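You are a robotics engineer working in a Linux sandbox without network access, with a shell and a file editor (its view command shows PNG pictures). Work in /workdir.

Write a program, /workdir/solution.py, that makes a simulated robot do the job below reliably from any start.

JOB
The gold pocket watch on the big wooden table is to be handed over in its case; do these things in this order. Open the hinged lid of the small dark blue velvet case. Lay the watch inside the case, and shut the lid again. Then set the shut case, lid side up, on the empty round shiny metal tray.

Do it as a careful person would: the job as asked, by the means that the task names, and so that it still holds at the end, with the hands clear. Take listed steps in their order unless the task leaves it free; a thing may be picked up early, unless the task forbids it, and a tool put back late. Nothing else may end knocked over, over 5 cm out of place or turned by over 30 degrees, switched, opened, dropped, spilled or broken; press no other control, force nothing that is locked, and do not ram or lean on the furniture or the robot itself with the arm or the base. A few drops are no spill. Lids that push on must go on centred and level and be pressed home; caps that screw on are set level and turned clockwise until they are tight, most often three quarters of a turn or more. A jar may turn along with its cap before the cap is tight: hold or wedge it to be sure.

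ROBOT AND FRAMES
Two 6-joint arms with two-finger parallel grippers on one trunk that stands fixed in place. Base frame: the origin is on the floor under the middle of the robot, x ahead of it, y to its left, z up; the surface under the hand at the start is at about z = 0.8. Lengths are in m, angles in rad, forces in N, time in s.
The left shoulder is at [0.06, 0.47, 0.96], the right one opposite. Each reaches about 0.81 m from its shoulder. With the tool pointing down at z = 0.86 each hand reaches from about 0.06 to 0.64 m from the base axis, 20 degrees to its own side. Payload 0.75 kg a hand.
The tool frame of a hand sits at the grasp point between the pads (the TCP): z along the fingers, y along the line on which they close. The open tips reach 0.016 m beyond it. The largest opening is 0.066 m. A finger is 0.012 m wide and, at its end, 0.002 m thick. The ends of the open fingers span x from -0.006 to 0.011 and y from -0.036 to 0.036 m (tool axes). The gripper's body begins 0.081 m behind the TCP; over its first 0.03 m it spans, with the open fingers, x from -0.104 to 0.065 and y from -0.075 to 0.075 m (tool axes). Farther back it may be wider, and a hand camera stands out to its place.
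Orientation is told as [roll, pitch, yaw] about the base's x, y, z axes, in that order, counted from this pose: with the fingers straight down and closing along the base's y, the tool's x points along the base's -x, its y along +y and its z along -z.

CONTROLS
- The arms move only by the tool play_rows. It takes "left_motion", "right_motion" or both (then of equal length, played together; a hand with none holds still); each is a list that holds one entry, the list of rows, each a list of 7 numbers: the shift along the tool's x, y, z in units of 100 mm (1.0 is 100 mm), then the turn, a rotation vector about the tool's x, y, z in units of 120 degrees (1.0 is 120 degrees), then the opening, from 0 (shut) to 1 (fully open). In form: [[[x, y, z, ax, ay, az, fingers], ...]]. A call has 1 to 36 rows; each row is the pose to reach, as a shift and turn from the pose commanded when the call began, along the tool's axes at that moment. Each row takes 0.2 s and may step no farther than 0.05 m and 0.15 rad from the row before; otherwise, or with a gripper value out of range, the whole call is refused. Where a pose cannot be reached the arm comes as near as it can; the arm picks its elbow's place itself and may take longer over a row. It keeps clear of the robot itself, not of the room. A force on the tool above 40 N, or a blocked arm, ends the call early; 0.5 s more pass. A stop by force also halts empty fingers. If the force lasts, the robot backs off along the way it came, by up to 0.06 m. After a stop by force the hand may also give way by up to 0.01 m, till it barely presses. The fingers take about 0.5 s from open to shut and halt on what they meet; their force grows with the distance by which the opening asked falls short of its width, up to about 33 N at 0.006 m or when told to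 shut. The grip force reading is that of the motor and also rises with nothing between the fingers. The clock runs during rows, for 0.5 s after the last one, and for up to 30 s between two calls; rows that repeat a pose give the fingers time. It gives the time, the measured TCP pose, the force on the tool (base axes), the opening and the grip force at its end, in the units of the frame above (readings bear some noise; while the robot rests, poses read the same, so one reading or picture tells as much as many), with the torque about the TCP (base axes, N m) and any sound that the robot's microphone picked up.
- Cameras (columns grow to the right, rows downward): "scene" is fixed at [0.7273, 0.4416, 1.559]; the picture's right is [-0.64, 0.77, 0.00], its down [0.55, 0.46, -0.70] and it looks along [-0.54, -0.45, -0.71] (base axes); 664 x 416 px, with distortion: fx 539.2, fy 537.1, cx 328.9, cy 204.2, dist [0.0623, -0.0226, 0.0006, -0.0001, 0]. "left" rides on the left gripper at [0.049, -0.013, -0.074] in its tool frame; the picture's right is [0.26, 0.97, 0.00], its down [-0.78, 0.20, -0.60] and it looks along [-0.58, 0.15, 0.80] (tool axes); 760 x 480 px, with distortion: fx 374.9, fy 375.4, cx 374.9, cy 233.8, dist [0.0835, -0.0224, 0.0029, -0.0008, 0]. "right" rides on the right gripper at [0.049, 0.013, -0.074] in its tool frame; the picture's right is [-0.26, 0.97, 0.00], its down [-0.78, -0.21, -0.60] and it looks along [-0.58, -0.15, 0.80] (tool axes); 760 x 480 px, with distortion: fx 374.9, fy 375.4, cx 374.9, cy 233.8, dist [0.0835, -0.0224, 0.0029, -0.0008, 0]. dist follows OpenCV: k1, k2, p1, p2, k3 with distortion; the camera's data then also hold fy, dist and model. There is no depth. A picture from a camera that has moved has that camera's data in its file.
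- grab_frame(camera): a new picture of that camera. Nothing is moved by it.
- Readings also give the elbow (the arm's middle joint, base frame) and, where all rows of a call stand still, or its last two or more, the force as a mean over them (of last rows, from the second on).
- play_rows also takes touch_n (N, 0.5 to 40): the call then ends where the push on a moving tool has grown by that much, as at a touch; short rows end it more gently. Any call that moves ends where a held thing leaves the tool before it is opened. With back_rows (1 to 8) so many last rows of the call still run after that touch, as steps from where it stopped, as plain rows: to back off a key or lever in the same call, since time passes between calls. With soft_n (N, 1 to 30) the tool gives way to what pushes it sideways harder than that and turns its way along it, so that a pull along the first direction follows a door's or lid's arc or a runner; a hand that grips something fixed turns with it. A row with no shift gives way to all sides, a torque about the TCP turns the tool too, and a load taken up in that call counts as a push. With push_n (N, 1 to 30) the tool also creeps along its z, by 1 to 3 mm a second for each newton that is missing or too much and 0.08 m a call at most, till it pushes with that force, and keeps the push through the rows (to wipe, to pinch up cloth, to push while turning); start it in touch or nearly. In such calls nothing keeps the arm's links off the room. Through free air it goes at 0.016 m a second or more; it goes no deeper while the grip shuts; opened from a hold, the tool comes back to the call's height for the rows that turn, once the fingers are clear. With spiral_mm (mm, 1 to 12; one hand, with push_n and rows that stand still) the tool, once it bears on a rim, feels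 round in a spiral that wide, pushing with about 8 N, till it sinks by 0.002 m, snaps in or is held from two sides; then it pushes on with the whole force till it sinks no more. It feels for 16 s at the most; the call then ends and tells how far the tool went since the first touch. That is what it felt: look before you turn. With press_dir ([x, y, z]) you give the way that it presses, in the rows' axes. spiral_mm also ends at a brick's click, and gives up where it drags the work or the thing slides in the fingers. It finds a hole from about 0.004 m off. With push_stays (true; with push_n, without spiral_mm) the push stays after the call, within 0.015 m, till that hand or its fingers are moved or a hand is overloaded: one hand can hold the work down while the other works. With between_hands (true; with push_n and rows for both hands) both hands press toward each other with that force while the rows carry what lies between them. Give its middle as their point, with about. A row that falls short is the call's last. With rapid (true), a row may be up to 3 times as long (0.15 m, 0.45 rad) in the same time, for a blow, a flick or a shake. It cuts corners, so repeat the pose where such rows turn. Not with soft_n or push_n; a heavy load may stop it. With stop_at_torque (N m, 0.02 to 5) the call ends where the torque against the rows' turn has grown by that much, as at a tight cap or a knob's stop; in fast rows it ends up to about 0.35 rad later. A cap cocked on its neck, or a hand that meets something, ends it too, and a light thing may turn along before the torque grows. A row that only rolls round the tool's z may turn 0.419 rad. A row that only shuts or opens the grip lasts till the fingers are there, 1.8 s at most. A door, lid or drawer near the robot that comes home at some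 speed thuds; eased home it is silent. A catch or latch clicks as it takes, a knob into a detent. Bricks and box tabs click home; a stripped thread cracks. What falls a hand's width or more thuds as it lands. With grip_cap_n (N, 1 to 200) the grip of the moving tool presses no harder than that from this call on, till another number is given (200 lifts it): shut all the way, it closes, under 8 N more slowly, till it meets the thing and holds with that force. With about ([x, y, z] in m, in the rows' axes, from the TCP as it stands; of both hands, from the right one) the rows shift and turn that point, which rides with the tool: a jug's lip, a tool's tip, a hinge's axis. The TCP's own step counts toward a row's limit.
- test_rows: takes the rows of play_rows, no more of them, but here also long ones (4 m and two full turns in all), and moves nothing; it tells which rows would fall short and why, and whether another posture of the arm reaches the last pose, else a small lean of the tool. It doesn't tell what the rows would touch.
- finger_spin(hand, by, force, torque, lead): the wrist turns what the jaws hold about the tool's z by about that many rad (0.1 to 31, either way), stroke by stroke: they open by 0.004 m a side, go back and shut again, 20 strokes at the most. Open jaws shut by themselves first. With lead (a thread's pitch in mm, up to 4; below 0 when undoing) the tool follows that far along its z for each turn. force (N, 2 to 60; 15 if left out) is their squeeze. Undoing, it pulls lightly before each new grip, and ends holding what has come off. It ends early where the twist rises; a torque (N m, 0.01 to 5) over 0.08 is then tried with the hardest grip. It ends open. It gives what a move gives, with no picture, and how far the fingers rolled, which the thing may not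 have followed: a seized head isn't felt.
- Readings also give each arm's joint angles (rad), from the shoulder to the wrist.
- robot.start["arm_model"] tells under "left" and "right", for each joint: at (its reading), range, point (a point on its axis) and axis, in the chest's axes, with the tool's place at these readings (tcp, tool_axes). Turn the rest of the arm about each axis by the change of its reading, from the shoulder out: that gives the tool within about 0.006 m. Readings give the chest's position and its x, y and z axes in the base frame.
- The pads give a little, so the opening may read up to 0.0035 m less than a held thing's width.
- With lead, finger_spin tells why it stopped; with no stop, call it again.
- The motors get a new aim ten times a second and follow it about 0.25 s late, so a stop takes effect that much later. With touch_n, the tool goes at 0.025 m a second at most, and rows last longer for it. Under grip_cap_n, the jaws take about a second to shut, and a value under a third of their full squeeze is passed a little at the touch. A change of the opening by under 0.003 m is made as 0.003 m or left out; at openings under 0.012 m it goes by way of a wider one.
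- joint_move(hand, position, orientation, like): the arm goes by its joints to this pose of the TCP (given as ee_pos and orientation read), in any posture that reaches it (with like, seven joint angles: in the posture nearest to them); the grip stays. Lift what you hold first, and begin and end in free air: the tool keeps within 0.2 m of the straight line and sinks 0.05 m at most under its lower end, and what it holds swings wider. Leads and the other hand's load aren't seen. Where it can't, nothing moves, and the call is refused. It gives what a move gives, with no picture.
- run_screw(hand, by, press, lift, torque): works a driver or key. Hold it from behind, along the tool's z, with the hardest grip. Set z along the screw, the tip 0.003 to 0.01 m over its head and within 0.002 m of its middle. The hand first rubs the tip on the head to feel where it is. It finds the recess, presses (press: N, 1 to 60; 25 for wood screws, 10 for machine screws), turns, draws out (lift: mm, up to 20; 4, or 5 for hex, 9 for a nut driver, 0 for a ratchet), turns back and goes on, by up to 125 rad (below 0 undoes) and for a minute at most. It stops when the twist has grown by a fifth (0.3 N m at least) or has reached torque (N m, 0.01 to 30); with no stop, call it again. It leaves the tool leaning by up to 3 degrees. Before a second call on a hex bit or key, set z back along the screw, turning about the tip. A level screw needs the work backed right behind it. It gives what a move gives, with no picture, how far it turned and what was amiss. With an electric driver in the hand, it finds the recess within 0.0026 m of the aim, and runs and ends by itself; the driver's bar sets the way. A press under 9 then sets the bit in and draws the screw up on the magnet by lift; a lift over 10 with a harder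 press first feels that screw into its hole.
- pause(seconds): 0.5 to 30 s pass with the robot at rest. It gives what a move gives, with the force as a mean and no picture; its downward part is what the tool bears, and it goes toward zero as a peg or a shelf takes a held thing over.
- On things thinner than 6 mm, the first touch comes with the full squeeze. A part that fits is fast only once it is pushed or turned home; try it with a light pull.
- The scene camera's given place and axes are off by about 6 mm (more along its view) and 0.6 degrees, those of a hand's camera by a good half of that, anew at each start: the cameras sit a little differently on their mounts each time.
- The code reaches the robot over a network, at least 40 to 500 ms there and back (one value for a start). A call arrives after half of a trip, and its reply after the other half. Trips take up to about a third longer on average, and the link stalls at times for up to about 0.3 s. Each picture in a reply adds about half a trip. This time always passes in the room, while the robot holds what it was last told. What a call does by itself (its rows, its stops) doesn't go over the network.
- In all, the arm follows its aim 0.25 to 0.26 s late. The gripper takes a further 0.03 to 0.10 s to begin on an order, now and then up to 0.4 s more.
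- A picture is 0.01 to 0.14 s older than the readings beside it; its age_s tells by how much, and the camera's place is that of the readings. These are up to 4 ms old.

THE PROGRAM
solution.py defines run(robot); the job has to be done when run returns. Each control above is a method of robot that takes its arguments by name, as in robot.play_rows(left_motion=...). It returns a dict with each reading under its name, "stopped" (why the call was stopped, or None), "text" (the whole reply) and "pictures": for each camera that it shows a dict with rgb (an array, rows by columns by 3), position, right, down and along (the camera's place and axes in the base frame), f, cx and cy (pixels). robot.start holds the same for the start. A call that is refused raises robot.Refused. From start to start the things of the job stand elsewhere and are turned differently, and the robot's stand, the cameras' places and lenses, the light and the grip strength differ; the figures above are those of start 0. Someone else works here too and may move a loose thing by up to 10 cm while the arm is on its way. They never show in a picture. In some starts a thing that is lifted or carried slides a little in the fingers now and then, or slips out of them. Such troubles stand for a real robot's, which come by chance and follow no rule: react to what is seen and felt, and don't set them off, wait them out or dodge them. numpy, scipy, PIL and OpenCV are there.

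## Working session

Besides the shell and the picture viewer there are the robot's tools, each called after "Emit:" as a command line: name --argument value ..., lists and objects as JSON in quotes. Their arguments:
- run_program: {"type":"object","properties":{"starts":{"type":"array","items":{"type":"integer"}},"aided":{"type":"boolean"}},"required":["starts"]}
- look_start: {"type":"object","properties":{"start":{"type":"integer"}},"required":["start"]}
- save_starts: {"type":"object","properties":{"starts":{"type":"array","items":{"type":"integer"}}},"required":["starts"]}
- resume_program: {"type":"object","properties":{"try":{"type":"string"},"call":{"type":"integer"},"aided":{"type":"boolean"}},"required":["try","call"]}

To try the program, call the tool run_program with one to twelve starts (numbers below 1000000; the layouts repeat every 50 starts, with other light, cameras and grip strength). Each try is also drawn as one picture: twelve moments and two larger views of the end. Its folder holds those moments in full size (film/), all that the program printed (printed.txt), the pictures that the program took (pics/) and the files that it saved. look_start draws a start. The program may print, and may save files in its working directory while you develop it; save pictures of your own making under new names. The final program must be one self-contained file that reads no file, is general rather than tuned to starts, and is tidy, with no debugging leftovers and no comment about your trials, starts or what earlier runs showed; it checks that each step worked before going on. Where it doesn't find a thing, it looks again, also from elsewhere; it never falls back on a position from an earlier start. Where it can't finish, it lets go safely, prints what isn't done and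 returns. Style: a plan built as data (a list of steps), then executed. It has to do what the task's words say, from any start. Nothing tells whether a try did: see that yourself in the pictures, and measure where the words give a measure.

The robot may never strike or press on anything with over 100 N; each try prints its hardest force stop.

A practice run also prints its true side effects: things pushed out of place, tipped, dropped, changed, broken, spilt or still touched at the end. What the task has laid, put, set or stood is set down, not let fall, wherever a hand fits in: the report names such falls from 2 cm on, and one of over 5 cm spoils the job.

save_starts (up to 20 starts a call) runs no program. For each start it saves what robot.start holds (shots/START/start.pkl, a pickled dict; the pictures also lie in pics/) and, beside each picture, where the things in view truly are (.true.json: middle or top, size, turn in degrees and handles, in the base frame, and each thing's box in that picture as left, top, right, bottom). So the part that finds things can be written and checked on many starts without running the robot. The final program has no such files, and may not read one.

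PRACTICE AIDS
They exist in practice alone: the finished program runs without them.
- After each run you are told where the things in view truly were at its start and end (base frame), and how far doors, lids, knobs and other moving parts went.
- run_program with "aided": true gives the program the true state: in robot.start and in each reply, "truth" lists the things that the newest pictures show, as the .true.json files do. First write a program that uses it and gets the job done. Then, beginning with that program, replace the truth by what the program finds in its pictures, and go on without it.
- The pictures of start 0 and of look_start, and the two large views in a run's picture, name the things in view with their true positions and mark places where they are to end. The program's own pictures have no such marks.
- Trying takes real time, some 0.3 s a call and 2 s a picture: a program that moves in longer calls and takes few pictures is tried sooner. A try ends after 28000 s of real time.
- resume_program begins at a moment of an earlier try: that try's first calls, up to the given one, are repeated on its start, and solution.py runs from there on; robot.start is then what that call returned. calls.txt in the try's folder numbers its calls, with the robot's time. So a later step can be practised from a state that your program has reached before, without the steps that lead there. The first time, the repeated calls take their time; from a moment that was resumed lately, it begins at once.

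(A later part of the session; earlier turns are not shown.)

```bash
cd /workdir; cat src/e_job.py
```

```text
# ---------------------------------------------------------------- the job

Hold = namedtuple("Hold", "load arm grasp width")

PARKED = np.array([0.0, -0.45, 2.0, 0.0, 1.57, 0.0])
# Spreads of a thing's position, tilts, yaw and lid angle.
FLAT = [0.02, 0.02, 0.0003, 0.002, 0.002, 0.3, 0.15]
ASKEW = [0.02, 0.02, 0.008, 0.2, 0.2, 0.3, 0.15]
IN_HAND = [0.003, 0.003, 0.003, 0.1, 0.1, 0.1, 0.0]
UNTOUCHED = [0.0004, 0.0004, 0.0, 0.0, 0.0, 0.005, 0.0]
NUDGED = [0.003, 0.003, 0.0, 0.0, 0.0, 0.04, 0.005]
TOUCHED = [0.004, 0.004, 0.0, 0.0, 0.0, 0.06, 0.08]


class Job:
    def __init__(self, robot):
        self.robot = robot
        self.belief = Belief()
        self.belief.assume("case", np.zeros(7), [1.0] * 6 + [0.001])
        self.arms = [Arm(robot, side, self.belief) for side in ("right", "left")]
        self.found, self.faced = set(), set()
        self.table = Table(self.belief, self.found)
        self.planner = Planner(self.belief, self.arms, self.table)
        self.held = None
        self.surveyed = self.packed = self.clear = False
        self.setbacks = 0
        self.chance = np.random.default_rng(0)

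    # -- looking

    def view(self, arm=None, picture=None):
        """A picture from the arm's hand, or else of the scene, with the arms blanked out."""
        camera = arm.side if arm else "scene"
        view = View(picture or self.robot.grab_frame(camera=camera)["pictures"][camera], arm)
        for other in self.arms if arm is None else ():
            for body in arm_bodies(other):
                view.hide(view.pixels(self.belief, body), 6)
        return view

    def spread_at(self, name, values):
        """A thing lies flat on the table, unless it is on or against another."""
        touching = any(norm(values[:2] - self.belief[other][:2]) < RADII[name] + RADII[other] - 0.02
                       for other in self.found - {name})
        return ASKEW if touching else FLAT

    def track(self, name, view, trials):
        """The best fit near where a thing is believed to be. A trial is a spread and a leeway."""
        prior, best = self.belief.copy(), None
        for spread, leeway in trials:
            prior.loosen(name, spread)
            fit = Fit(prior, view, MODELS[name], leeway)
            if best is None or fit.rating > best.rating + 0.05:
                best = fit
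            if best.rating > 0.88:
                break
        return best

    def search(self, name, view, least):
        """The best fit anywhere in a view that is rated over the least, or None."""
        model, fits = MODELS[name], []
        guesses = model.guesses(view, self.belief)
        for spread, least_seen in ((None, 0.4), (ASKEW, 0.7)):
            for values in guesses:
                belief = self.belief.copy()
                belief.assume(name, values, spread or self.spread_at(name, values))
                fit = Fit(belief, view, model, 0.018)
                if fit.seen > least_seen and fit.rating > max(model.needed_share(view, fit.belief), least):
                    fits.append(fit)
            if fits:
                return max(fits, key=lambda fit: fit.share) if name == "case" else fits[0]
        return None

    def look(self, name, view):
        """Updates the belief of a thing. True if it is seen, False if it is gone, None if it is out of view."""
        if self.held:
            self.follow_load()
            for body in MODELS[self.held.load.name].bodies(self.belief[self.held.load.name]):
                view.hide(view.pixels(self.belief, body), 6)
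        fit, missed, least = None, None, 0.0
        if name in self.found:
            fit = self.track(name, view, ((UNTOUCHED, 0.003), (UNTOUCHED, 0.01), (TOUCHED, 0.016)))
            missed, least = (False, fit.rating + 0.22) if fit.seen > 0.3 else (None, 0.8)
        anew = self.search(name, view, least) if least < 1 and not (fit and fit.rating > 0.8) else None
        if anew:
            self.faced.discard(name)
        elif not (fit and fit.rating > 0.5):
            return missed
        self.belief.adopt((anew or fit).belief)
        self.found.add(name)
        yaw = MODELS[name].facing(view, self.belief)
        if yaw is not None:
            self.belief.mean[self.belief.index[name][5]] = yaw
            self.faced.add(name)
        return True

    def vantages(self, name):
        """Arms and stances from which to look for a thing, the likeliest first."""
        spots = [self.belief[name][:2]] if name in self.found else []
        for spot in spots + [(0.38, -0.25), (0.38, -0.05), (0.38, 0.2), (0.52, -0.2), (0.52, 0.1), (0.28, 0.0)]:
            for arm in sorted(self.arms, key=lambda arm: norm(arm.shoulder[:2] - spot))[:1]:
                for turned in (0.0, 1.2):
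                    heading = np.arctan2(*(arm.shoulder[:2] - spot)[::-1]) + turned
                    yield arm, arm.within_reach(backed([*spot, TABLE, heading, 0.15], 0.17))

    def find(self, name):
        """Looks for a thing in the scene's picture, then with the arms away, then from the hands."""
        if self.look(name, self.view()):
            return
        for arm in self.idle_arms():
            self.park(arm)
        if self.look(name, self.view()):
            return
        for arm, stance in self.vantages(name) if not self.held else ():
            if np.isfinite(arm.strain(stance)):
                self.travel(arm, stance)
                if self.look(name, self.view(arm)):
                    return
        raise Setback(f"the {name} is not to be seen")

    def take_stock(self, *names):
        """Makes sure of where these things are, and of what else is on the table."""
        for arm in self.idle_arms():
            self.rise(arm)
        view = self.view()
        seen = {name: self.look(name, view) for name in MODELS if name != "watch" or not self.packed}
        self.table.survey(view)
        for name in names:
            if seen[name] is False or name not in self.found:
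                self.find(name)

    def keep_in_sight(self, name, view, goal, closely):
        """Looks from the hand, or else from the scene, and tells of a thing that has been moved."""
        before = goal()
        seen = self.look(name, view)
        if not seen and not closely:
            seen = self.look(name, self.view())
        if seen is False or (closely and not seen):
            self.found.discard(name)
            raise Setback(f"the {name} does not show where it was")
        change = before.twist_to(goal())
        if norm(change[:3]) > 0.04 or norm(change[3:]) > 0.35:
            raise Setback(f"the {name} is not as it was")

    # -- moving the empty hands

    def idle_arms(self):
        return [arm for arm in self.arms if not (self.held and self.held.arm is arm)]

    def rise(self, arm):
        """Draws the hand back along its fingers, and up."""
        stance = arm.stance
        if stance[2] < CRUISE - 0.02:
            clear = arm.within_reach(backed(stance, np.clip(TABLE + 0.05 - stance[2], 0.0, 0.05)))
            high = arm.within_reach(np.r_[clear[:2], CRUISE, clear[3], 0.5 * clear[4]])
            arm.follow(line(arm.pose, stance_pose(clear)) + line(stance_pose(clear), stance_pose(high)), 0.12)

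    def glide(self, arm, posture):
        """Goes by the joints, high over the table."""
        self.rise(arm)
        share = np.linspace(0, 1, 16)[:, None]
        path = arm.q + share * (posture - arm.q)
        while True:
            heights = [arm.pose_at(q).apply(TIP)[2] for q in path]
            if min(heights) > min(heights[0], heights[-1], CRUISE) - 0.003:
                return arm.run(path[1:], 0.3)
            path[:, 1:2] -= 0.03 * np.sin(np.pi * share)

    def park(self, arm):
        if np.abs(arm.q - PARKED).max() > 0.1:
            self.glide(arm, PARKED)

    def travel(self, arm, stance):
        for other in self.arms:
            if other is not arm:
                self.park(other)
        self.glide(arm, arm.postures(stance))

    def hover(self, arm, goal):
        """Goes to where the fingers point at a goal from high above it."""
        stance, options = stance_of(goal), []
        height = max(CRUISE - stance[2], 0.06)
        for kept in (1.0, 0.5, 0.0):
            lean = kept * stance[4]
            wanted = backed(np.r_[stance[:4], lean], height / np.cos(lean))
            able = arm.within_reach(wanted)
            options.append((arm.strain(able) + 50 * norm(able - wanted) - 0.5 * kept, able))
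        cost, stance = min(options, key=lambda option: option[0])
        if not np.isfinite(cost):
            raise Setback(f"the {arm.side} arm cannot get over its goal")
        self.travel(arm, stance)

    def close_in(self, arm, name, goal, stages, opening):
        """Brings the open fingers to a goal on a thing, in stages, with a look before each."""
        if norm(arm.pose.p - goal().p) > stages[0] + 0.01:
            self.hover(arm, goal())
            self.keep_in_sight(name, self.view(arm), goal, False)
            arm.opening = opening
            arm.slide(stance_pose(arm.within_reach(stance_of(goal().backed(stages[0])))))
            self.keep_in_sight(name, self.view(arm), goal, True)
        for distance, tries, within in ((stages[1], 4, 0.0012), (0.0, 2, 0.002)):
            for _ in range(tries):
                arm.slide(goal().backed(distance), 0.06)
                self.keep_in_sight(name, self.view(arm), goal, True)
                miss = goal().backed(distance).local(arm.pose.p)
                if norm(miss * [0.6, 1.0, 0.3 if distance else 1.0]) < within:
                    break

    # -- carrying

    def follow_load(self):
        self.belief.assume(self.held.load.name, pose_values(self.held.arm.pose @ self.held.grasp), IN_HAND)

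    def check_hold(self):
        """Makes sure that the load is still held, and measures how it sits. Gives the hand's view."""
        load, arm, grasp, width = self.held
        if abs(arm.width - width) > 0.004:
            raise Setback(f"the {load.name} has left the fingers")
        self.follow_load()
        view = self.view(arm)
        fit = self.track(load.name, view, ((UNTOUCHED, 0.0015), (UNTOUCHED, 0.005), (IN_HAND, 0.018)))
        if fit.rating < 0.45:
            raise Setback(f"the {load.name} does not show between the fingers")
        values = fit.belief[load.name]
        yaw = MODELS[load.name].facing(view, fit.belief) if load is WATCH else None
        values[5] = values[5] if yaw is None else yaw
        tool = view.camera(fit.belief) @ view.mount.inverse()
        self.held = self.held._replace(grasp=tool.inverse() @ thing_pose(values))
        self.follow_load()
        return view

    def pick(self, load, arm, grip):
        def goal():
            return self.belief.pose(load.name) @ stance_pose(grip)

        self.close_in(arm, load.name, goal, np.array(load.stages) / np.cos(grip[4]), load.opening)
        arm.grip(0.0, load.force)
        if not -0.0055 < arm.width - load.width < 0.002:
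            self.belief.loosen(load.name, TOUCHED)
            raise Setback(f"the fingers did not take the {load.name} as they should")
        self.held = Hold(load, arm, arm.pose.inverse() @ self.belief.pose(load.name), arm.width)
        self.check_hold()

    def lift(self):
        """Raises the load to where it is carried."""
        arm, name = self.held.arm, self.held.load.name
        self.follow_load()
        lowest = min(body[:, 2].min() for body in MODELS[name].bodies(self.belief[name]))
        if lowest < CARRY - 0.008:
            arm.slide(stance_pose(arm.within_reach(raised(arm.stance, CARRY - lowest))), 0.05, free=False)
        self.check_hold()

    def carry(self, place, holder):
        """Takes the load to above a place, which may be on another thing; looks at that on the way."""
        load, arm, grasp, _ = self.held
        for other in self.arms:
            if other is not arm:
                self.park(other)
        end = stance_of(place_pose(np.r_[place[:2], CARRY, place[3]]) @ grasp.inverse())
        underside = grasp.apply(np.r_[circle(0.03, 0.0, 8), BOW[None] * 1.2] if load is WATCH else CaseModel.BASE[:300:15])
        path = self.planner.route(arm, arm.stance, arm.within_reach(end), np.r_[hand_points(load.width), underside], load.name)
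        far = np.count_nonzero(np.maximum.accumulate(norm(path[::-1, :2] - end[:2], axis=1)) > 0.09)
        if holder and far > 3:
            arm.follow([stance_pose(stance) for stance in path[1:far]], 0.12)
            self.keep_in_sight(holder, self.view(arm), lambda: self.belief.pose(holder), False)
            path = path[far - 1:]
        arm.follow([stance_pose(stance) for stance in path[1:]], 0.1)

    def set_down(self, place, holder):
        """Lowers the load onto a place, looking at it and at what takes it, and lets go."""
        arm, snug = self.held.arm, holder == "case"

        def frame():
            return self.belief.pose(holder) if holder else Pose(np.zeros(3), np.eye(3))

        within_holder = frame().inverse() @ place_pose(place)

        def observe():
            """The tool's pose that would have the load at its place."""
            view = self.check_hold()
            if holder:
                self.keep_in_sight(holder, view, frame, snug)
            return frame() @ within_holder @ self.held.grasp.inverse()

        goal = observe()
        for height, tries in ((0.02, 3), (0.013, 2)) if snug else ((0.012, 1),):
            for _ in range(tries):
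                if snug and stance_of(goal)[4] < 0.0:
                    raise Setback("the watch has tipped in the fingers")
                arm.slide(goal.raised(height), 0.05)
                goal = observe()
                if norm((goal.raised(height).p - arm.pose.p) * [1.0, 1.0, 0.3]) < 0.001:
                    break
        # A load that touches swings level between the pads, so the hand keeps its attitude.
        attitude = goal.R
        for depth in (0.001, 0.002, 0.003):
            arm.slide(Pose(goal.apply(self.held.grasp.p) - attitude @ self.held.grasp.p - depth * UP, attitude), 0.03, False)
            if snug:
                self.belief.loosen(holder, NUDGED)
            goal = observe()
            if (arm.pose.apply(self.held.grasp.p) - goal.apply(self.held.grasp.p))[2] < 0.0012:
                break
        self.let_go()

    def put_aside(self):
        """Sets the load down on whatever is right under it."""
        self.follow_load()
        arm, name = self.held.arm, self.held.load.name
        points = np.concatenate(MODELS[name].bodies(self.belief[name]))
        gap = (points[:, 2] - TABLE - self.table.heights([name])[self.table.cells(points)]).min()
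        arm.slide(arm.pose.raised(-max(gap, 0.0)), 0.03, free=False)
        self.let_go()

    def let_go(self):
        load, arm = self.held.load, self.held.arm
        self.follow_load()
        values = self.belief[load.name][:6]
        spread = self.spread_at(load.name, values)
        if spread is FLAT:
            values[2:5] = TABLE, 0.0, 0.0
        self.belief.assume(load.name, values, [0.004, 0.004, *spread[2:5], 0.1])
        self.held = None
        self.found.add(load.name)
        arm.grip(min(load.width + 0.007, FULL_OPENING))
        arm.slide(stance_pose(arm.within_reach(backed(arm.stance, 0.045))), 0.05, free=False)
        self.look(load.name, self.view(arm))

    def choose_move(self, load, goal, relay=True):
        if self.held:
            self.follow_load()
            starts = [(self.held.arm, stance_of(self.held.grasp.inverse())[None], np.zeros(1))]
        else:
            source = self.belief.place(load.name)[None]
            starts = [(arm, load.grips, self.planner.holding_costs(arm, load, source, load.grips)[0]
                       + 0.3 * self.setbacks * self.chance.random(len(load.grips))) for arm in self.arms]
        return self.planner.best_move(load, goal, starts, relay)

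    def bring(self, load, goal, holder=None, relay=True):
        """Takes a thing to a goal, by way of places on the table where one grip cannot do it."""
        for _ in range(3):
            if not self.held:
                move = self.choose_move(load, goal, relay)
                if move.arm is None:
                    raise Setback(f"the {load.name} is out of reach")
                self.pick(load, move.arm, move.grip)
            self.lift()
            if holder:
                self.look(holder, self.view())
            move = self.choose_move(load, goal, relay)
            if move.arm is None:
                raise Setback(f"there is no place for the {load.name}")
            self.carry(move.place, holder if move.final else None)
            self.set_down(move.place, holder if move.final else None)
            if move.final:
                return
            self.rise(move.arm)
        raise Setback(f"the {load.name} has not got to its place")

    # -- the lid

    def lid_costs(self, place):
        return [self.planner.working_costs(arm, place[None], LID_STANCES)[0] for arm in self.arms]

    def find_tab(self):
        """Looks at a long side of the shut case, to learn which of them has the tab."""
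        options = []
        for flip in (0.0, np.pi):
            for lean in (0.25, 0.45):
                stance = placed(self.belief.place("case") + [0, 0, 0, flip], backed([0.03, 0.0, 0.02, 0.0, lean], 0.1))
                options += [(arm.strain(stance) - lean + self.setbacks * self.chance.random(), arm, stance)
                            for arm in self.arms]
        for cost, arm, stance in sorted(options, key=lambda option: option[0]):
            if "case" not in self.faced and np.isfinite(cost):
                self.travel(arm, stance)
                self.look("case", self.view(arm))

    def swing_lid(self, target):
        """Pinches the tab and takes the lid round, in strokes with a fresh grip for each."""
        costs = self.lid_costs(self.belief.place("case"))
        if not np.isfinite(min(costs)):
            raise Setback("the lid is out of reach")
        arm = self.arms[int(np.argmin(costs))]
        for strokes in range(int(abs(target - self.belief.lid) / LID_STROKE) + 1, 0, -1):
            end = self.belief.lid + (target - self.belief.lid) / strokes
            pinch = tab_pinch(min(self.belief.lid, end))
            self.close_in(arm, "case", lambda: self.belief.pose("case") @ lid_frame(self.belief.lid) @ pinch,
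                          (0.055, 0.022), TAB_OPENING)
            arm.grip(0.0, 10)
            if abs(arm.width - 2 * TAB_HALF[1]) > 0.0035:
                self.belief.loosen("case", TOUCHED)
                raise Setback("the fingers did not take the tab")
            self.belief.loosen("case", NUDGED)
            self.look("case", self.view(arm))
            case, angle = self.belief.pose("case"), self.belief.lid
            hold = (case @ lid_frame(angle)).inverse() @ arm.pose
            self.belief.mean[self.belief.index["case"][6]] = end
            arm.follow([case @ lid_frame(step) @ hold for step in np.linspace(angle, end, 9)[1:]], 0.05, free=False)
            arm.grip(TAB_OPENING)
            arm.slide(arm.pose.backed(0.025), 0.06, free=False)
            self.belief.loosen("case", TOUCHED)
            self.keep_in_sight("case", self.view(arm), lambda: self.belief.pose("case"), True)

    # -- the steps

    def find_things(self):
        for arm in self.arms:
            self.view(arm, self.robot.start["pictures"][arm.side])
            arm.swing(arm.command)
        self.take_stock()
        for arm in self.arms:
            self.park(arm)
        self.take_stock(*MODELS)
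        self.surveyed = True

    def open_lid(self):
        if not self.held:
            self.take_stock("case")
            self.find_tab()
        if self.held or self.belief.lid < 0.1:
            here = np.inf if self.held else self.planner.bench_costs(self.belief.place("case")[None])[0]
            if here > Planner.RELAY and here > Planner.RELAY + self.choose_move(CASE, self.planner.to_bench, False).cost:
                self.bring(CASE, self.planner.to_bench, relay=False)
        self.swing_lid(LID_OPEN)

    def lay_watch(self):
        if not self.held:
            self.take_stock("case", "watch")
        elif "case" not in self.found:
            self.find("case")
        if not self.lid_is_open():
            return
        if self.held or not self.watch_lies_inside():
            self.bring(WATCH, self.planner.into_case, "case")
        self.look_into_case()

    def look_into_case(self):
        stance = placed(self.belief.place("case"), np.array([0.005, 0.0, 0.065, 0.0, 0.1]))
        arm = min(self.arms, key=lambda arm: arm.strain(arm.within_reach(stance)) + 20 * norm(arm.stance[:3] - stance[:3]))
        if norm(arm.stance[:3] - stance[:3]) > 0.04:
            self.hover(arm, stance_pose(stance))
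        arm.slide(stance_pose(arm.within_reach(stance)))
        view = self.view(arm)
        self.belief.loosen("case", TOUCHED)
        self.belief.loosen("watch", IN_HAND)
        if not (self.look("case", view) and self.look("watch", view) and self.watch_lies_inside()):
            raise Setback("the watch does not lie in the case")
        self.packed = True
        self.found.discard("watch")

    def shut_lid(self):
        if self.setbacks:
            self.take_stock("case")
        self.swing_lid(0.0)

    def deliver_case(self):
        if not self.held:
            self.take_stock("case", "tray")
            self.find_tab()
        elif "tray" not in self.found:
            self.find("tray")
        if self.lid_is_shut():
            self.bring(CASE, self.planner.to_tray, "tray")

    def withdraw(self):
        for arm in self.arms:
            self.park(arm)
        self.take_stock()
        self.clear = self.lid_is_shut() and self.case_is_on_tray()

    # -- their checks

    def things_are_found(self):
        return self.surveyed

    def lid_is_open(self):
        return self.packed or self.belief.lid > LID_OPEN - 0.12

    def watch_lies_inside(self):
        watch = self.belief.pose("case").inverse() @ self.belief.pose("watch")
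        return np.all(np.abs(watch.p - CASE_FLOOR * UP) < [0.005, 0.02, 0.003]) and watch.tilt < 0.12

    def watch_is_packed(self):
        return self.packed

    def lid_is_shut(self):
        return self.packed and self.belief.lid < 0.035

    def case_is_on_tray(self):
        case = self.belief.pose("tray").inverse() @ self.belief.pose("case")
        return not self.held and norm(case.p[:2]) < 0.032 and case.tilt < 0.12

    def hands_are_clear(self):
        return self.clear

    # -- setbacks

    def recover(self, give_up=False):
        """Notes a load that is lost, puts down one that gives trouble, and draws the empty hands away."""
        self.setbacks += 1
        if self.held and abs(self.held.arm.width - self.held.width) > 0.004:
            self.follow_load()
            self.found.discard(self.held.load.name)
            self.held = None
        if self.held and (give_up or self.setbacks % 3 == 0):
            self.put_aside()
        for arm in self.idle_arms():
            if arm.opening < arm.width - 0.002 or arm.opening == 0:
                arm.grip(min(arm.width + 0.012, FULL_OPENING))
            if give_up:
                self.park(arm)
            else:
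                self.rise(arm)


Step = namedtuple("Step", "name act check")

PLAN = [
    Step("find the case, the watch and the tray", Job.find_things, Job.things_are_found),
    Step("open the lid", Job.open_lid, Job.lid_is_open),
    Step("lay the watch in the case", Job.lay_watch, Job.watch_is_packed),
    Step("shut the lid", Job.shut_lid, Job.lid_is_shut),
    Step("set the case on the tray", Job.deliver_case, Job.case_is_on_tray),
    Step("take the hands away", Job.withdraw, Job.hands_are_clear),
]
MOST_TRIES = 8


def attempt(label, action, *arguments):
    try:
        action(*arguments)
    except Setback as setback:
        print(f"{label}: {setback}")
        return False
    return True


def run(robot):
    """Always takes the first step whose result is not there, so what comes undone is done again."""
    job, tries = Job(robot), Counter()
    while True:
        undone = [step for step in PLAN if not step.check(job)]
        if not undone:
            print("Done: the watch is in its shut case on the tray.")
            return
        step = undone[0]
        if tries[step] == MOST_TRIES:
            attempt("letting go", job.recover, True)
            print("Not done:", "; ".join(step.name for step in undone))
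            return
        job.setbacks = tries[step]
        tries[step] += 1
        if not attempt(step.name, step.act, job):
            attempt("recovering", job.recover)
```

```bash
cd /workdir; cat src/a_base.py src/b_arm.py
```

```text
"""Put the pocket watch into its case, shut the case and set it on the tray.

A stance is where the fingertips are and how the hand stands over them: x, y, z, the heading
of the hand's camera side, and how far the hand leans that way. A place is x, y, z and yaw.
"""
from collections import Counter, namedtuple

import cv2
import numpy as np
from scipy.spatial.transform import Rotation

TABLE = 0.8
UP = np.array([0.0, 0.0, 1.0])
POINTING_DOWN = np.diag([-1.0, 1.0, -1.0])
JOINTS = [0, 1, 3, 4, 5, 6]             # the readings list seven joints; the third is fixed
FULL_OPENING = 0.066
TIP = np.array([0.0025, 0.0, 0.0157])   # middle of the fingertips, in the tool frame

# The case's frame: origin under its middle, x from the hinge to the tab, y along the hinge.
CASE_HALF = np.array([0.030, 0.045])
CASE_WALL = 0.005
CASE_FLOOR = 0.006
BASE_HEIGHT = 0.022
LID_TOP = 0.0353
HINGE = np.array([-0.030, 0.0, BASE_HEIGHT])
TAB = np.array([0.034, 0.0, 0.024])
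TAB_HALF = np.array([0.004, 0.008, 0.0015])
LID_OPEN = np.radians(97)

# The watch's frame: origin under its middle, x toward the bow. It is widest at half height.
WATCH_RADIUS = 0.024
WATCH_HEIGHT = 0.012
DIAL_RADIUS = 0.02015
BOW = np.array([0.031, 0.0, 0.006])
BOW_RADIUS = 0.0075

TRAY_RADIUS = 0.095
TRAY_RIM = 0.015
TRAY_FLOOR = 0.004


class Setback(Exception):
    """Something did not work out; it may be tried again."""


# ---------------------------------------------------------------- geometry

def turn(vector):
    return cv2.Rodrigues(np.asarray(vector, float))[0]


def turn_of(matrix):
    return Rotation.from_matrix(matrix).as_rotvec()


def wrap(angle):
    return (angle + np.pi) % (2 * np.pi) - np.pi


def norm(vector, axis=None):
    return np.linalg.norm(vector, axis=axis)


def vectors(*components):
    return np.stack(np.broadcast_arrays(*components), axis=-1)


def dot(first, second):
    return (first * second).sum(axis=-1)


def circle(radius, height, count=24):
    angles = np.linspace(0, 2 * np.pi, count, endpoint=False)
    return vectors(radius * np.cos(angles), radius * np.sin(angles), height)


class Pose:
    def __init__(self, position, axes):
        self.p = np.asarray(position, float)
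        self.R = np.asarray(axes, float)

    def __matmul__(self, other):
        return Pose(self.p + self.R @ other.p, self.R @ other.R)

    def inverse(self):
        return Pose(-self.R.T @ self.p, self.R.T)

    def apply(self, points):
        return np.asarray(points, float) @ self.R.T + self.p

    def local(self, points):
        return (np.asarray(points, float) - self.p) @ self.R

    def raised(self, height):
        return Pose(self.p + height * UP, self.R)

    def backed(self, distance):
        return Pose(self.p - distance * self.R[:, 2], self.R)

    def nudged(self, twist):
        return Pose(self.p + twist[:3], turn(twist[3:]) @ self.R)

    def twist_to(self, other):
        return np.r_[other.p - self.p, turn_of(other.R @ self.R.T)]

    @property
    def tilt(self):
        return np.arccos(np.clip(self.R[2, 2], -1, 1))


def line(start, end, spacing=0.02):
    twist = start.twist_to(end)
    count = int(max(norm(twist[:3]) / spacing, norm(twist[3:]) / 0.15)) + 1
    return [start.nudged(twist * k / count) for k in range(1, count + 1)]


def thing_pose(values):
    """A thing's pose from its position, two tilts and yaw."""
    return Pose(values[:3], turn([values[3], values[4], 0.0]) @ turn(values[5] * UP))


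def pose_values(pose):
    lean = np.cross(UP, pose.R[:, 2])
    lean *= pose.tilt / max(norm(lean), 1e-9)
    level = turn(-lean) @ pose.R
    return np.r_[pose.p, lean[:2], np.arctan2(level[1, 0], level[0, 0])]


def place_pose(place):
    return Pose(place[:3], turn(place[3] * UP))


def lid_frame(angle):
    """Takes points of the shut lid to where they are at that angle, in the case's frame."""
    axes = turn([0.0, -angle, 0.0])
    return Pose(HINGE - axes @ HINGE, axes)


def stance_axes(stances):
    """The tool's axes, as columns, for an array of stances."""
    cos, sin = np.cos(stances[..., 3]), np.sin(stances[..., 3])
    upright, lean = np.cos(stances[..., 4]), np.sin(stances[..., 4])
    return vectors(vectors(cos * upright, sin * upright, -lean), vectors(sin, -cos, 0.0),
                   vectors(-cos * lean, -sin * lean, -upright))


def stance_pose(stance):
    axes = stance_axes(np.asarray(stance, float))
    return Pose(stance[:3] - axes @ TIP, axes)


def stance_of(pose):
    heading = np.arctan2(pose.R[0, 1], -pose.R[1, 1])
    lean = -pose.R[:2, 2] @ [np.cos(heading), np.sin(heading)]
    return np.r_[pose.apply(TIP), heading, np.arctan2(lean, -pose.R[2, 2])]


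def placed(places, stances):
    """Stances in a thing's frame as they are with the thing at these places."""
    x, y, z, yaw = np.moveaxis(np.asarray(places), -1, 0)
    ahead, aside, height, heading, lean = np.moveaxis(np.asarray(stances), -1, 0)
    return vectors(x + np.cos(yaw) * ahead - np.sin(yaw) * aside,
                   y + np.sin(yaw) * ahead + np.cos(yaw) * aside, z + height, yaw + heading, lean)


def backed(stances, distance):
    result = np.array(stances, float)
    result[..., :3] -= distance * stance_axes(result)[..., 2]
    return result


def raised(stances, height):
    return stances + height * np.eye(5)[2]


# ---------------------------------------------------------------- what is believed

class Belief:
    """One Gaussian over the arms' errors, the scene camera's error and the things' poses."""

    ARM_SPREAD = [0.008] * 3 + [0.045] * 3 + [0.004, 0.004, 0.002] + [0.0015] * 3
    SLACK = np.array([0.0012] * 3 + [0.005] * 3)
    BLOCKS = {
        "left": ARM_SPREAD + list(SLACK),       # joint offsets, base shift, tool shift, slack
        "right": ARM_SPREAD + list(SLACK),
        "scene": [0.005] * 3 + [0.008] * 3,
        "case": [1.0] * 7,                      # position, two tilts, yaw, lid angle
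        "watch": [1.0] * 6,
        "tray": [1.0] * 6,
    }

    def __init__(self):
        ends = np.cumsum([len(block) for block in self.BLOCKS.values()])
        self.index = {name: np.arange(end - len(block), end)
                      for (name, block), end in zip(self.BLOCKS.items(), ends)}
        self.cov = np.diag(np.concatenate(list(self.BLOCKS.values())) ** 2)
        self.mean = np.zeros(len(self.cov))

    def __getitem__(self, name):
        return self.mean[self.index[name]]

    def copy(self):
        other = Belief()
        other.adopt(self)
        return other

    def adopt(self, other):
        self.mean, self.cov = other.mean.copy(), other.cov.copy()

    def pose(self, name):
        return thing_pose(self[name])

    def place(self, name):
        return self[name][[0, 1, 2, 5]]

    @property
    def lid(self):
        return self["case"][6]

    def assume(self, name, values, spread):
        """Sets the leading values of a block anew."""
        index = self.index[name][:len(values)]
        self.mean[index] = values
        self.cov[index, :] = self.cov[:, index] = 0
        self.cov[index, index] = np.square(spread[:len(values)])

    def loosen(self, name, spread):
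        index = self.index[name]
        self.cov[index, index] += np.square(spread[:len(index)])

    def arm_moved(self, side, amount):
        """What the joint offsets don't explain is forgotten as the posture changes."""
        index = self.index[side][12:]
        kept = np.exp(-amount)
        self.mean[index] *= kept
        self.cov[index, :] *= kept
        self.cov[:, index] *= kept
        self.cov[index, index] += (1 - kept ** 2) * self.SLACK ** 2


# ---------------------------------------------------------------- the arms

class Arm:
    """Kinematics and motion of one arm, in the true frame as far as the belief knows it.

    Each joint stands still within a band of commands round its angle. The band is tracked,
    and commands are given at that edge of it toward which the joint is to move.
    """

    # Near its full stretch, the joints' friction reads as a force that stops the arm.
    EASY_REACH, LONGEST_REACH = 0.568, 0.595

    def __init__(self, robot, side, belief):
        self.robot, self.side, self.belief = robot, side, belief
        start = robot.start
        model = start["arm_model"][side]
        chest = Pose(start["chest position"], np.array(start["chest axes"]).T)
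        self.zero = np.array(model["at"])[JOINTS]
        self.limits = np.array(model["range"])[JOINTS]
        self.points = chest.apply(np.array(model["point"])[JOINTS])
        self.axes = np.array(model["axis"])[JOINTS] @ chest.R.T
        self.axes /= norm(self.axes, axis=1)[:, None]
        tool_axes = Rotation.from_matrix(np.array(model["tool_axes"]).T).as_matrix()
        self.tool_zero = chest @ Pose(model["tcp"], tool_axes)

        self.shoulder, elbow, wrist = self.points[[1, 2, 4]]
        self.upper_arm, self.forearm = norm(elbow - self.shoulder), norm(wrist - elbow)
        self.hand = norm(self.tool_zero.p - wrist)
        outward = np.cross(self.axes[1], UP)
        self.crook = np.arctan2((elbow - self.shoulder) @ outward, (elbow - self.shoulder) @ UP) - self.zero[1]

        self.band_error = np.zeros((2, 6))
        self.opening = FULL_OPENING
        self.q = self.zero
        self.take_readings(start)
        self.command = self.q + self.band(self.q).mean(axis=0)
        self.given_mount = self.read_pose.inverse() @ camera_pose(start["pictures"][side])
        self.mount = None

    # -- kinematics

    def chain(self, q):
        """The tool's pose by the readings' model, its Jacobian, and the joints' places."""
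        axes, points = np.empty((6, 3)), np.empty((6, 3))
        rotation, shift = np.eye(3), np.zeros(3)
        for k in range(6):
            axes[k], points[k] = rotation @ self.axes[k], rotation @ self.points[k] + shift
            rotation = rotation @ turn(self.axes[k] * (q[k] - self.zero[k]))
            shift = points[k] - rotation @ self.points[k]
        tool = Pose(shift, rotation) @ self.tool_zero
        return tool, np.vstack([np.cross(axes, tool.p - points).T, axes.T]), points

    @staticmethod
    def error_map(tool, jacobian):
        """How the arm's block of the belief shifts and turns the tool."""
        blank = np.zeros((3, 3))
        return np.hstack([jacobian, np.r_[np.eye(3), blank], np.r_[tool.R, blank], np.eye(6)])

    def pose_at(self, q):
        tool, jacobian, _ = self.chain(q)
        return tool.nudged(self.error_map(tool, jacobian) @ self.belief[self.side])

    @property
    def pose(self):
        return self.pose_at(self.q)

    @property
    def stance(self):
        return stance_of(self.pose)

    def solve(self, goal, seed, true=True):
        """Joint angles near the seed that reach the goal, or None."""
        q = np.array(seed, float)
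        for _ in range(30):
            tool, jacobian, _ = self.chain(q)
            if true:
                tool = tool.nudged(self.error_map(tool, jacobian) @ self.belief[self.side])
            miss = tool.twist_to(goal)
            if np.abs(miss).max() < 3e-5:
                return q
            step = np.linalg.solve(jacobian.T @ jacobian + 1e-5 * np.eye(6), jacobian.T @ miss)
            q += step * min(1.0, 0.5 / np.abs(step).max())
        return None

    def wrists(self, stances):
        """Where the wrist is for these stances, seen from the shoulder."""
        to_wrist = stance_axes(stances) @ (-TIP - [0.0, 0.0, self.hand])
        return stances[..., :3] + to_wrist - self.shoulder - self.belief[self.side][6:9]

    def postures(self, stances):
        """Joint angles for an array of stances, with the elbow up and the forearm unflipped."""
        axes, wrists = stance_axes(stances), self.wrists(stances)
        closing, pointing = axes[..., 1], axes[..., 2]
        bearing = np.arctan2(wrists[..., 1], wrists[..., 0])
        cosine = (dot(wrists, wrists) - self.upper_arm ** 2 - self.forearm ** 2) / (2 * self.upper_arm * self.forearm)
        bend = np.arccos(np.clip(cosine, -1, 1))
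        upper = (np.arctan2(norm(wrists[..., :2], axis=-1), wrists[..., 2])
                 - np.arctan2(self.forearm * np.sin(bend), self.upper_arm + self.forearm * np.cos(bend)))
        aside = vectors(-np.sin(bearing), np.cos(bearing), 0.0)
        along = vectors(np.cos(bearing) * np.sin(upper + bend), np.sin(bearing) * np.sin(upper + bend),
                        np.cos(upper + bend))
        under = np.cross(aside, along)
        roll = np.arctan2(dot(pointing, aside), dot(pointing, under))
        pitch_axis = np.cos(roll)[..., None] * aside - np.sin(roll)[..., None] * under
        spin = np.arctan2(dot(closing, np.cross(pointing, pitch_axis)), dot(closing, pitch_axis))
        mirror = np.sign(self.axes[0, 2])
        angles = vectors(mirror * bearing, upper - self.crook, bend + self.crook, mirror * roll,
                         np.arccos(np.clip(dot(pointing, along), -1, 1)), mirror * spin)
        return angles - self.belief[self.side][:6]

    def strain(self, stances):
        """A cost that grows toward the limits of the arm, and is infinite beyond them."""
        q = self.postures(stances)
        room = vectors((self.LONGEST_REACH - norm(self.wrists(stances), axis=-1)) / 0.05,
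                       (self.limits[1, 1] - 0.04 - q[..., 1]) / 0.1,
                       (self.limits[2, 1] - 0.3 - q[..., 2]) / 0.3,
                       (1.6 - np.abs(q[..., 3])) / 0.6,
                       (q[..., 4] - 0.35) / 0.4,
                       (self.limits[4, 1] - 0.1 - q[..., 4]) / 0.2,
                       (self.limits[5, 1] - 0.15 - np.abs(q[..., 5])) / 0.4)
        return np.where(room.min(axis=-1) < 0, np.inf, np.maximum(1 - room, 0) ** 2 @ [5, 1, 1, 1, 1, 1, 1])

    def within_reach(self, stance):
        """The stance, drawn toward the shoulder as far as the arm needs it; high up, as is easy for it."""
        wrist = self.wrists(stance)
        reach = np.interp(stance[2] - TABLE, [0.06, 0.12], [self.LONGEST_REACH - 0.002, self.EASY_REACH])
        span = np.sqrt(reach ** 2 - wrist[2] ** 2)
        return stance - np.r_[wrist[:2] * max(0.0, 1 - span / norm(wrist[:2])), 0, 0, 0]

    def track(self, poses):
        """The joint angles along a run of poses."""
        postures, q = [], self.q
        for pose in poses:
            q = self.solve(pose, q)
            if q is None or q[2] < self.crook + 0.1 or np.any(np.abs(q - self.limits.T).min(axis=0) < 0.02) \
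                    or np.any((q < self.limits[:, 0]) | (q > self.limits[:, 1])):
                raise Setback(f"the {self.side} arm cannot reach along its path")
            postures.append(q)
        return postures

    # -- the joints' dead band

    def band(self, q):
        """How far the command leads each joint when it moves down (first row) or up (second)."""
        reach = norm((self.chain(q)[2][4] - self.shoulder)[:2])
        half = np.array([0.003, 0.030 * reach + 0.0055, 0.007, 0.0028, 0.0037, 0.002])
        middle = np.array([0.0, 0.003 - 0.057 * reach, -0.0062, 0.0, 0.0, 0.0])
        return np.array([middle - half, middle + half]) + self.band_error

    def learn_band(self, before, direction):
        """A joint that has moved rests at an edge of its band; one that has not, short of it."""
        surprise = self.command - self.q - self.band(self.q)[(direction > 0).astype(int), range(6)]
        travel = (self.q - before) * direction
        for k in np.flatnonzero(direction):
            edge = int(direction[k] > 0)
            if travel[k] > 0.0006:
                change = 0.7 * surprise[k] if travel[k] > 0.03 else surprise[k]
                self.band_error[edge, k] += change
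                self.band_error[1 - edge, k] += 0.4 * change
            else:
                self.band_error[edge, k] += direction[k] * min(abs(surprise[k]), 0.002)
        most = np.array([0.004, 0.012, 0.007, 0.004, 0.005, 0.004])
        self.band_error = np.clip(self.band_error, -most, most)

    # -- moving

    def take_readings(self, reply):
        side = self.side
        axes = Rotation.from_euler("xyz", reply[side + "_orientation"]).as_matrix() @ POINTING_DOWN
        self.read_pose = Pose(reply[side + "_ee_pos"], axes)
        self.width = reply[side + "_grip_width"]
        rough = np.array(reply[side + "_joint angles"])[JOINTS]
        exact = self.solve(self.read_pose, rough, true=False)
        q = rough if exact is None or np.abs(exact - rough).max() > 0.01 else exact
        self.belief.arm_moved(side, norm(q - self.q) / 0.7)
        self.q = q

    def order(self, control, **arguments):
        """Calls one of the robot's controls and tells why it was stopped, if it was."""
        try:
            reply = control(**arguments)
        except self.robot.Refused as refusal:
            raise Setback(f"the {self.side} arm refused: {refusal}") from None
        self.take_readings(reply)
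        return reply["stopped"]

    def swing(self, command):
        """A move by the joints, after which the commanded pose is known exactly."""
        tool = self.chain(command)[0]
        angles = Rotation.from_matrix(tool.R @ POINTING_DOWN).as_euler("xyz")
        self.order(self.robot.joint_move, hand=self.side, position=tool.p.tolist(),
                   orientation=angles.tolist(), like=np.insert(command, 2, 0.0).tolist())
        self.command = command

    def timed(self, postures, speed):
        """One posture a row along a path, easing in and out."""
        path = np.array([self.q] + list(postures))
        tools = [self.chain(q)[0] for q in path]
        twists = np.array([a.twist_to(b) for a, b in zip(tools, tools[1:])])
        rows = np.max([norm(twists[:, :3], axis=1) / (0.2 * speed),
                       norm(twists[:, 3:], axis=1) / min(0.125, 1.6 * speed),
                       np.abs(np.diff(path, axis=0)).max(axis=1) / 0.16], axis=0)
        along = np.r_[0.0, np.cumsum(rows + 1e-9)]
        count = int(along[-1]) + 3
        pace = np.minimum(np.minimum(np.arange(1, count + 1) / 2, np.arange(count, 0, -1) / 3), 1.0)
        marks = np.cumsum(pace) / pace.sum() * along[-1]
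        return np.array([np.interp(marks, along, joint) for joint in path.T]).T

    def commands_for(self, postures):
        """The commands that lead through the postures, and the way that each joint last went.

        The first command only takes up the bands.
        """
        direction, last, commands = np.zeros(6), self.q.copy(), []
        resting = self.command - self.q - self.band(self.q).mean(axis=0)
        for q in postures:
            moving = np.abs(q - last) > 0.0006
            direction = np.where(moving, np.sign(q - last), direction)
            last = np.where(moving, q, last)
            for posture in [q] if commands else [self.q, q]:
                low, high = self.band(posture)
                commands.append(posture + np.select([direction > 0, direction < 0], [high, low],
                                                    (low + high) / 2 + resting))
        return commands, direction

    def play(self, commands, **options):
        """Sends commands as rows, in as many calls as it takes."""
        commands = list(commands)
        while commands:
            command, rows = self.command, []
            origin = last = self.chain(command)[0]
            while commands and len(rows) < 36:
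                tool = self.chain(commands[0])[0]
                twist, step = last.twist_to(tool), origin.inverse() @ tool
                if norm(twist[:3]) > 0.049 or norm(twist[3:]) > 0.147:
                    commands.insert(0, (command + commands[0]) / 2)
                    continue
                if norm(turn_of(step.R)) > 2.9:
                    break
                rows.append([*(step.p / 0.1), *(turn_of(step.R) / np.radians(120)), self.opening / FULL_OPENING])
                command, last = commands.pop(0), tool
            stopped = self.order(self.robot.play_rows, **{self.side + "_motion": [np.array(rows).tolist()]}, **options)
            self.command = command
            if stopped:
                self.command = self.q + self.band(self.q).mean(axis=0)
                self.swing(self.command)
                raise Setback(f"the {self.side} arm was stopped: {stopped}")

    def run(self, postures, speed, free=True):
        """Moves through postures; only a move that touches nothing tells about the bands."""
        before = self.q
        commands, direction = self.commands_for(self.timed(postures, speed))
        self.play(commands + commands[-1:])
        if free and np.abs(self.q - postures[-1]).max() < 0.02:
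            self.learn_band(before, direction)

    def follow(self, poses, speed, free=True):
        self.run(self.track(poses), speed, free)

    def slide(self, goal, speed=0.1, free=True):
        """A straight move."""
        self.follow(line(self.pose, goal), speed, free)

    def grip(self, opening, force=200):
        """Sets the fingers while the arm holds still."""
        self.opening = opening
        self.play([self.command] * 3, grip_cap_n=force)
```

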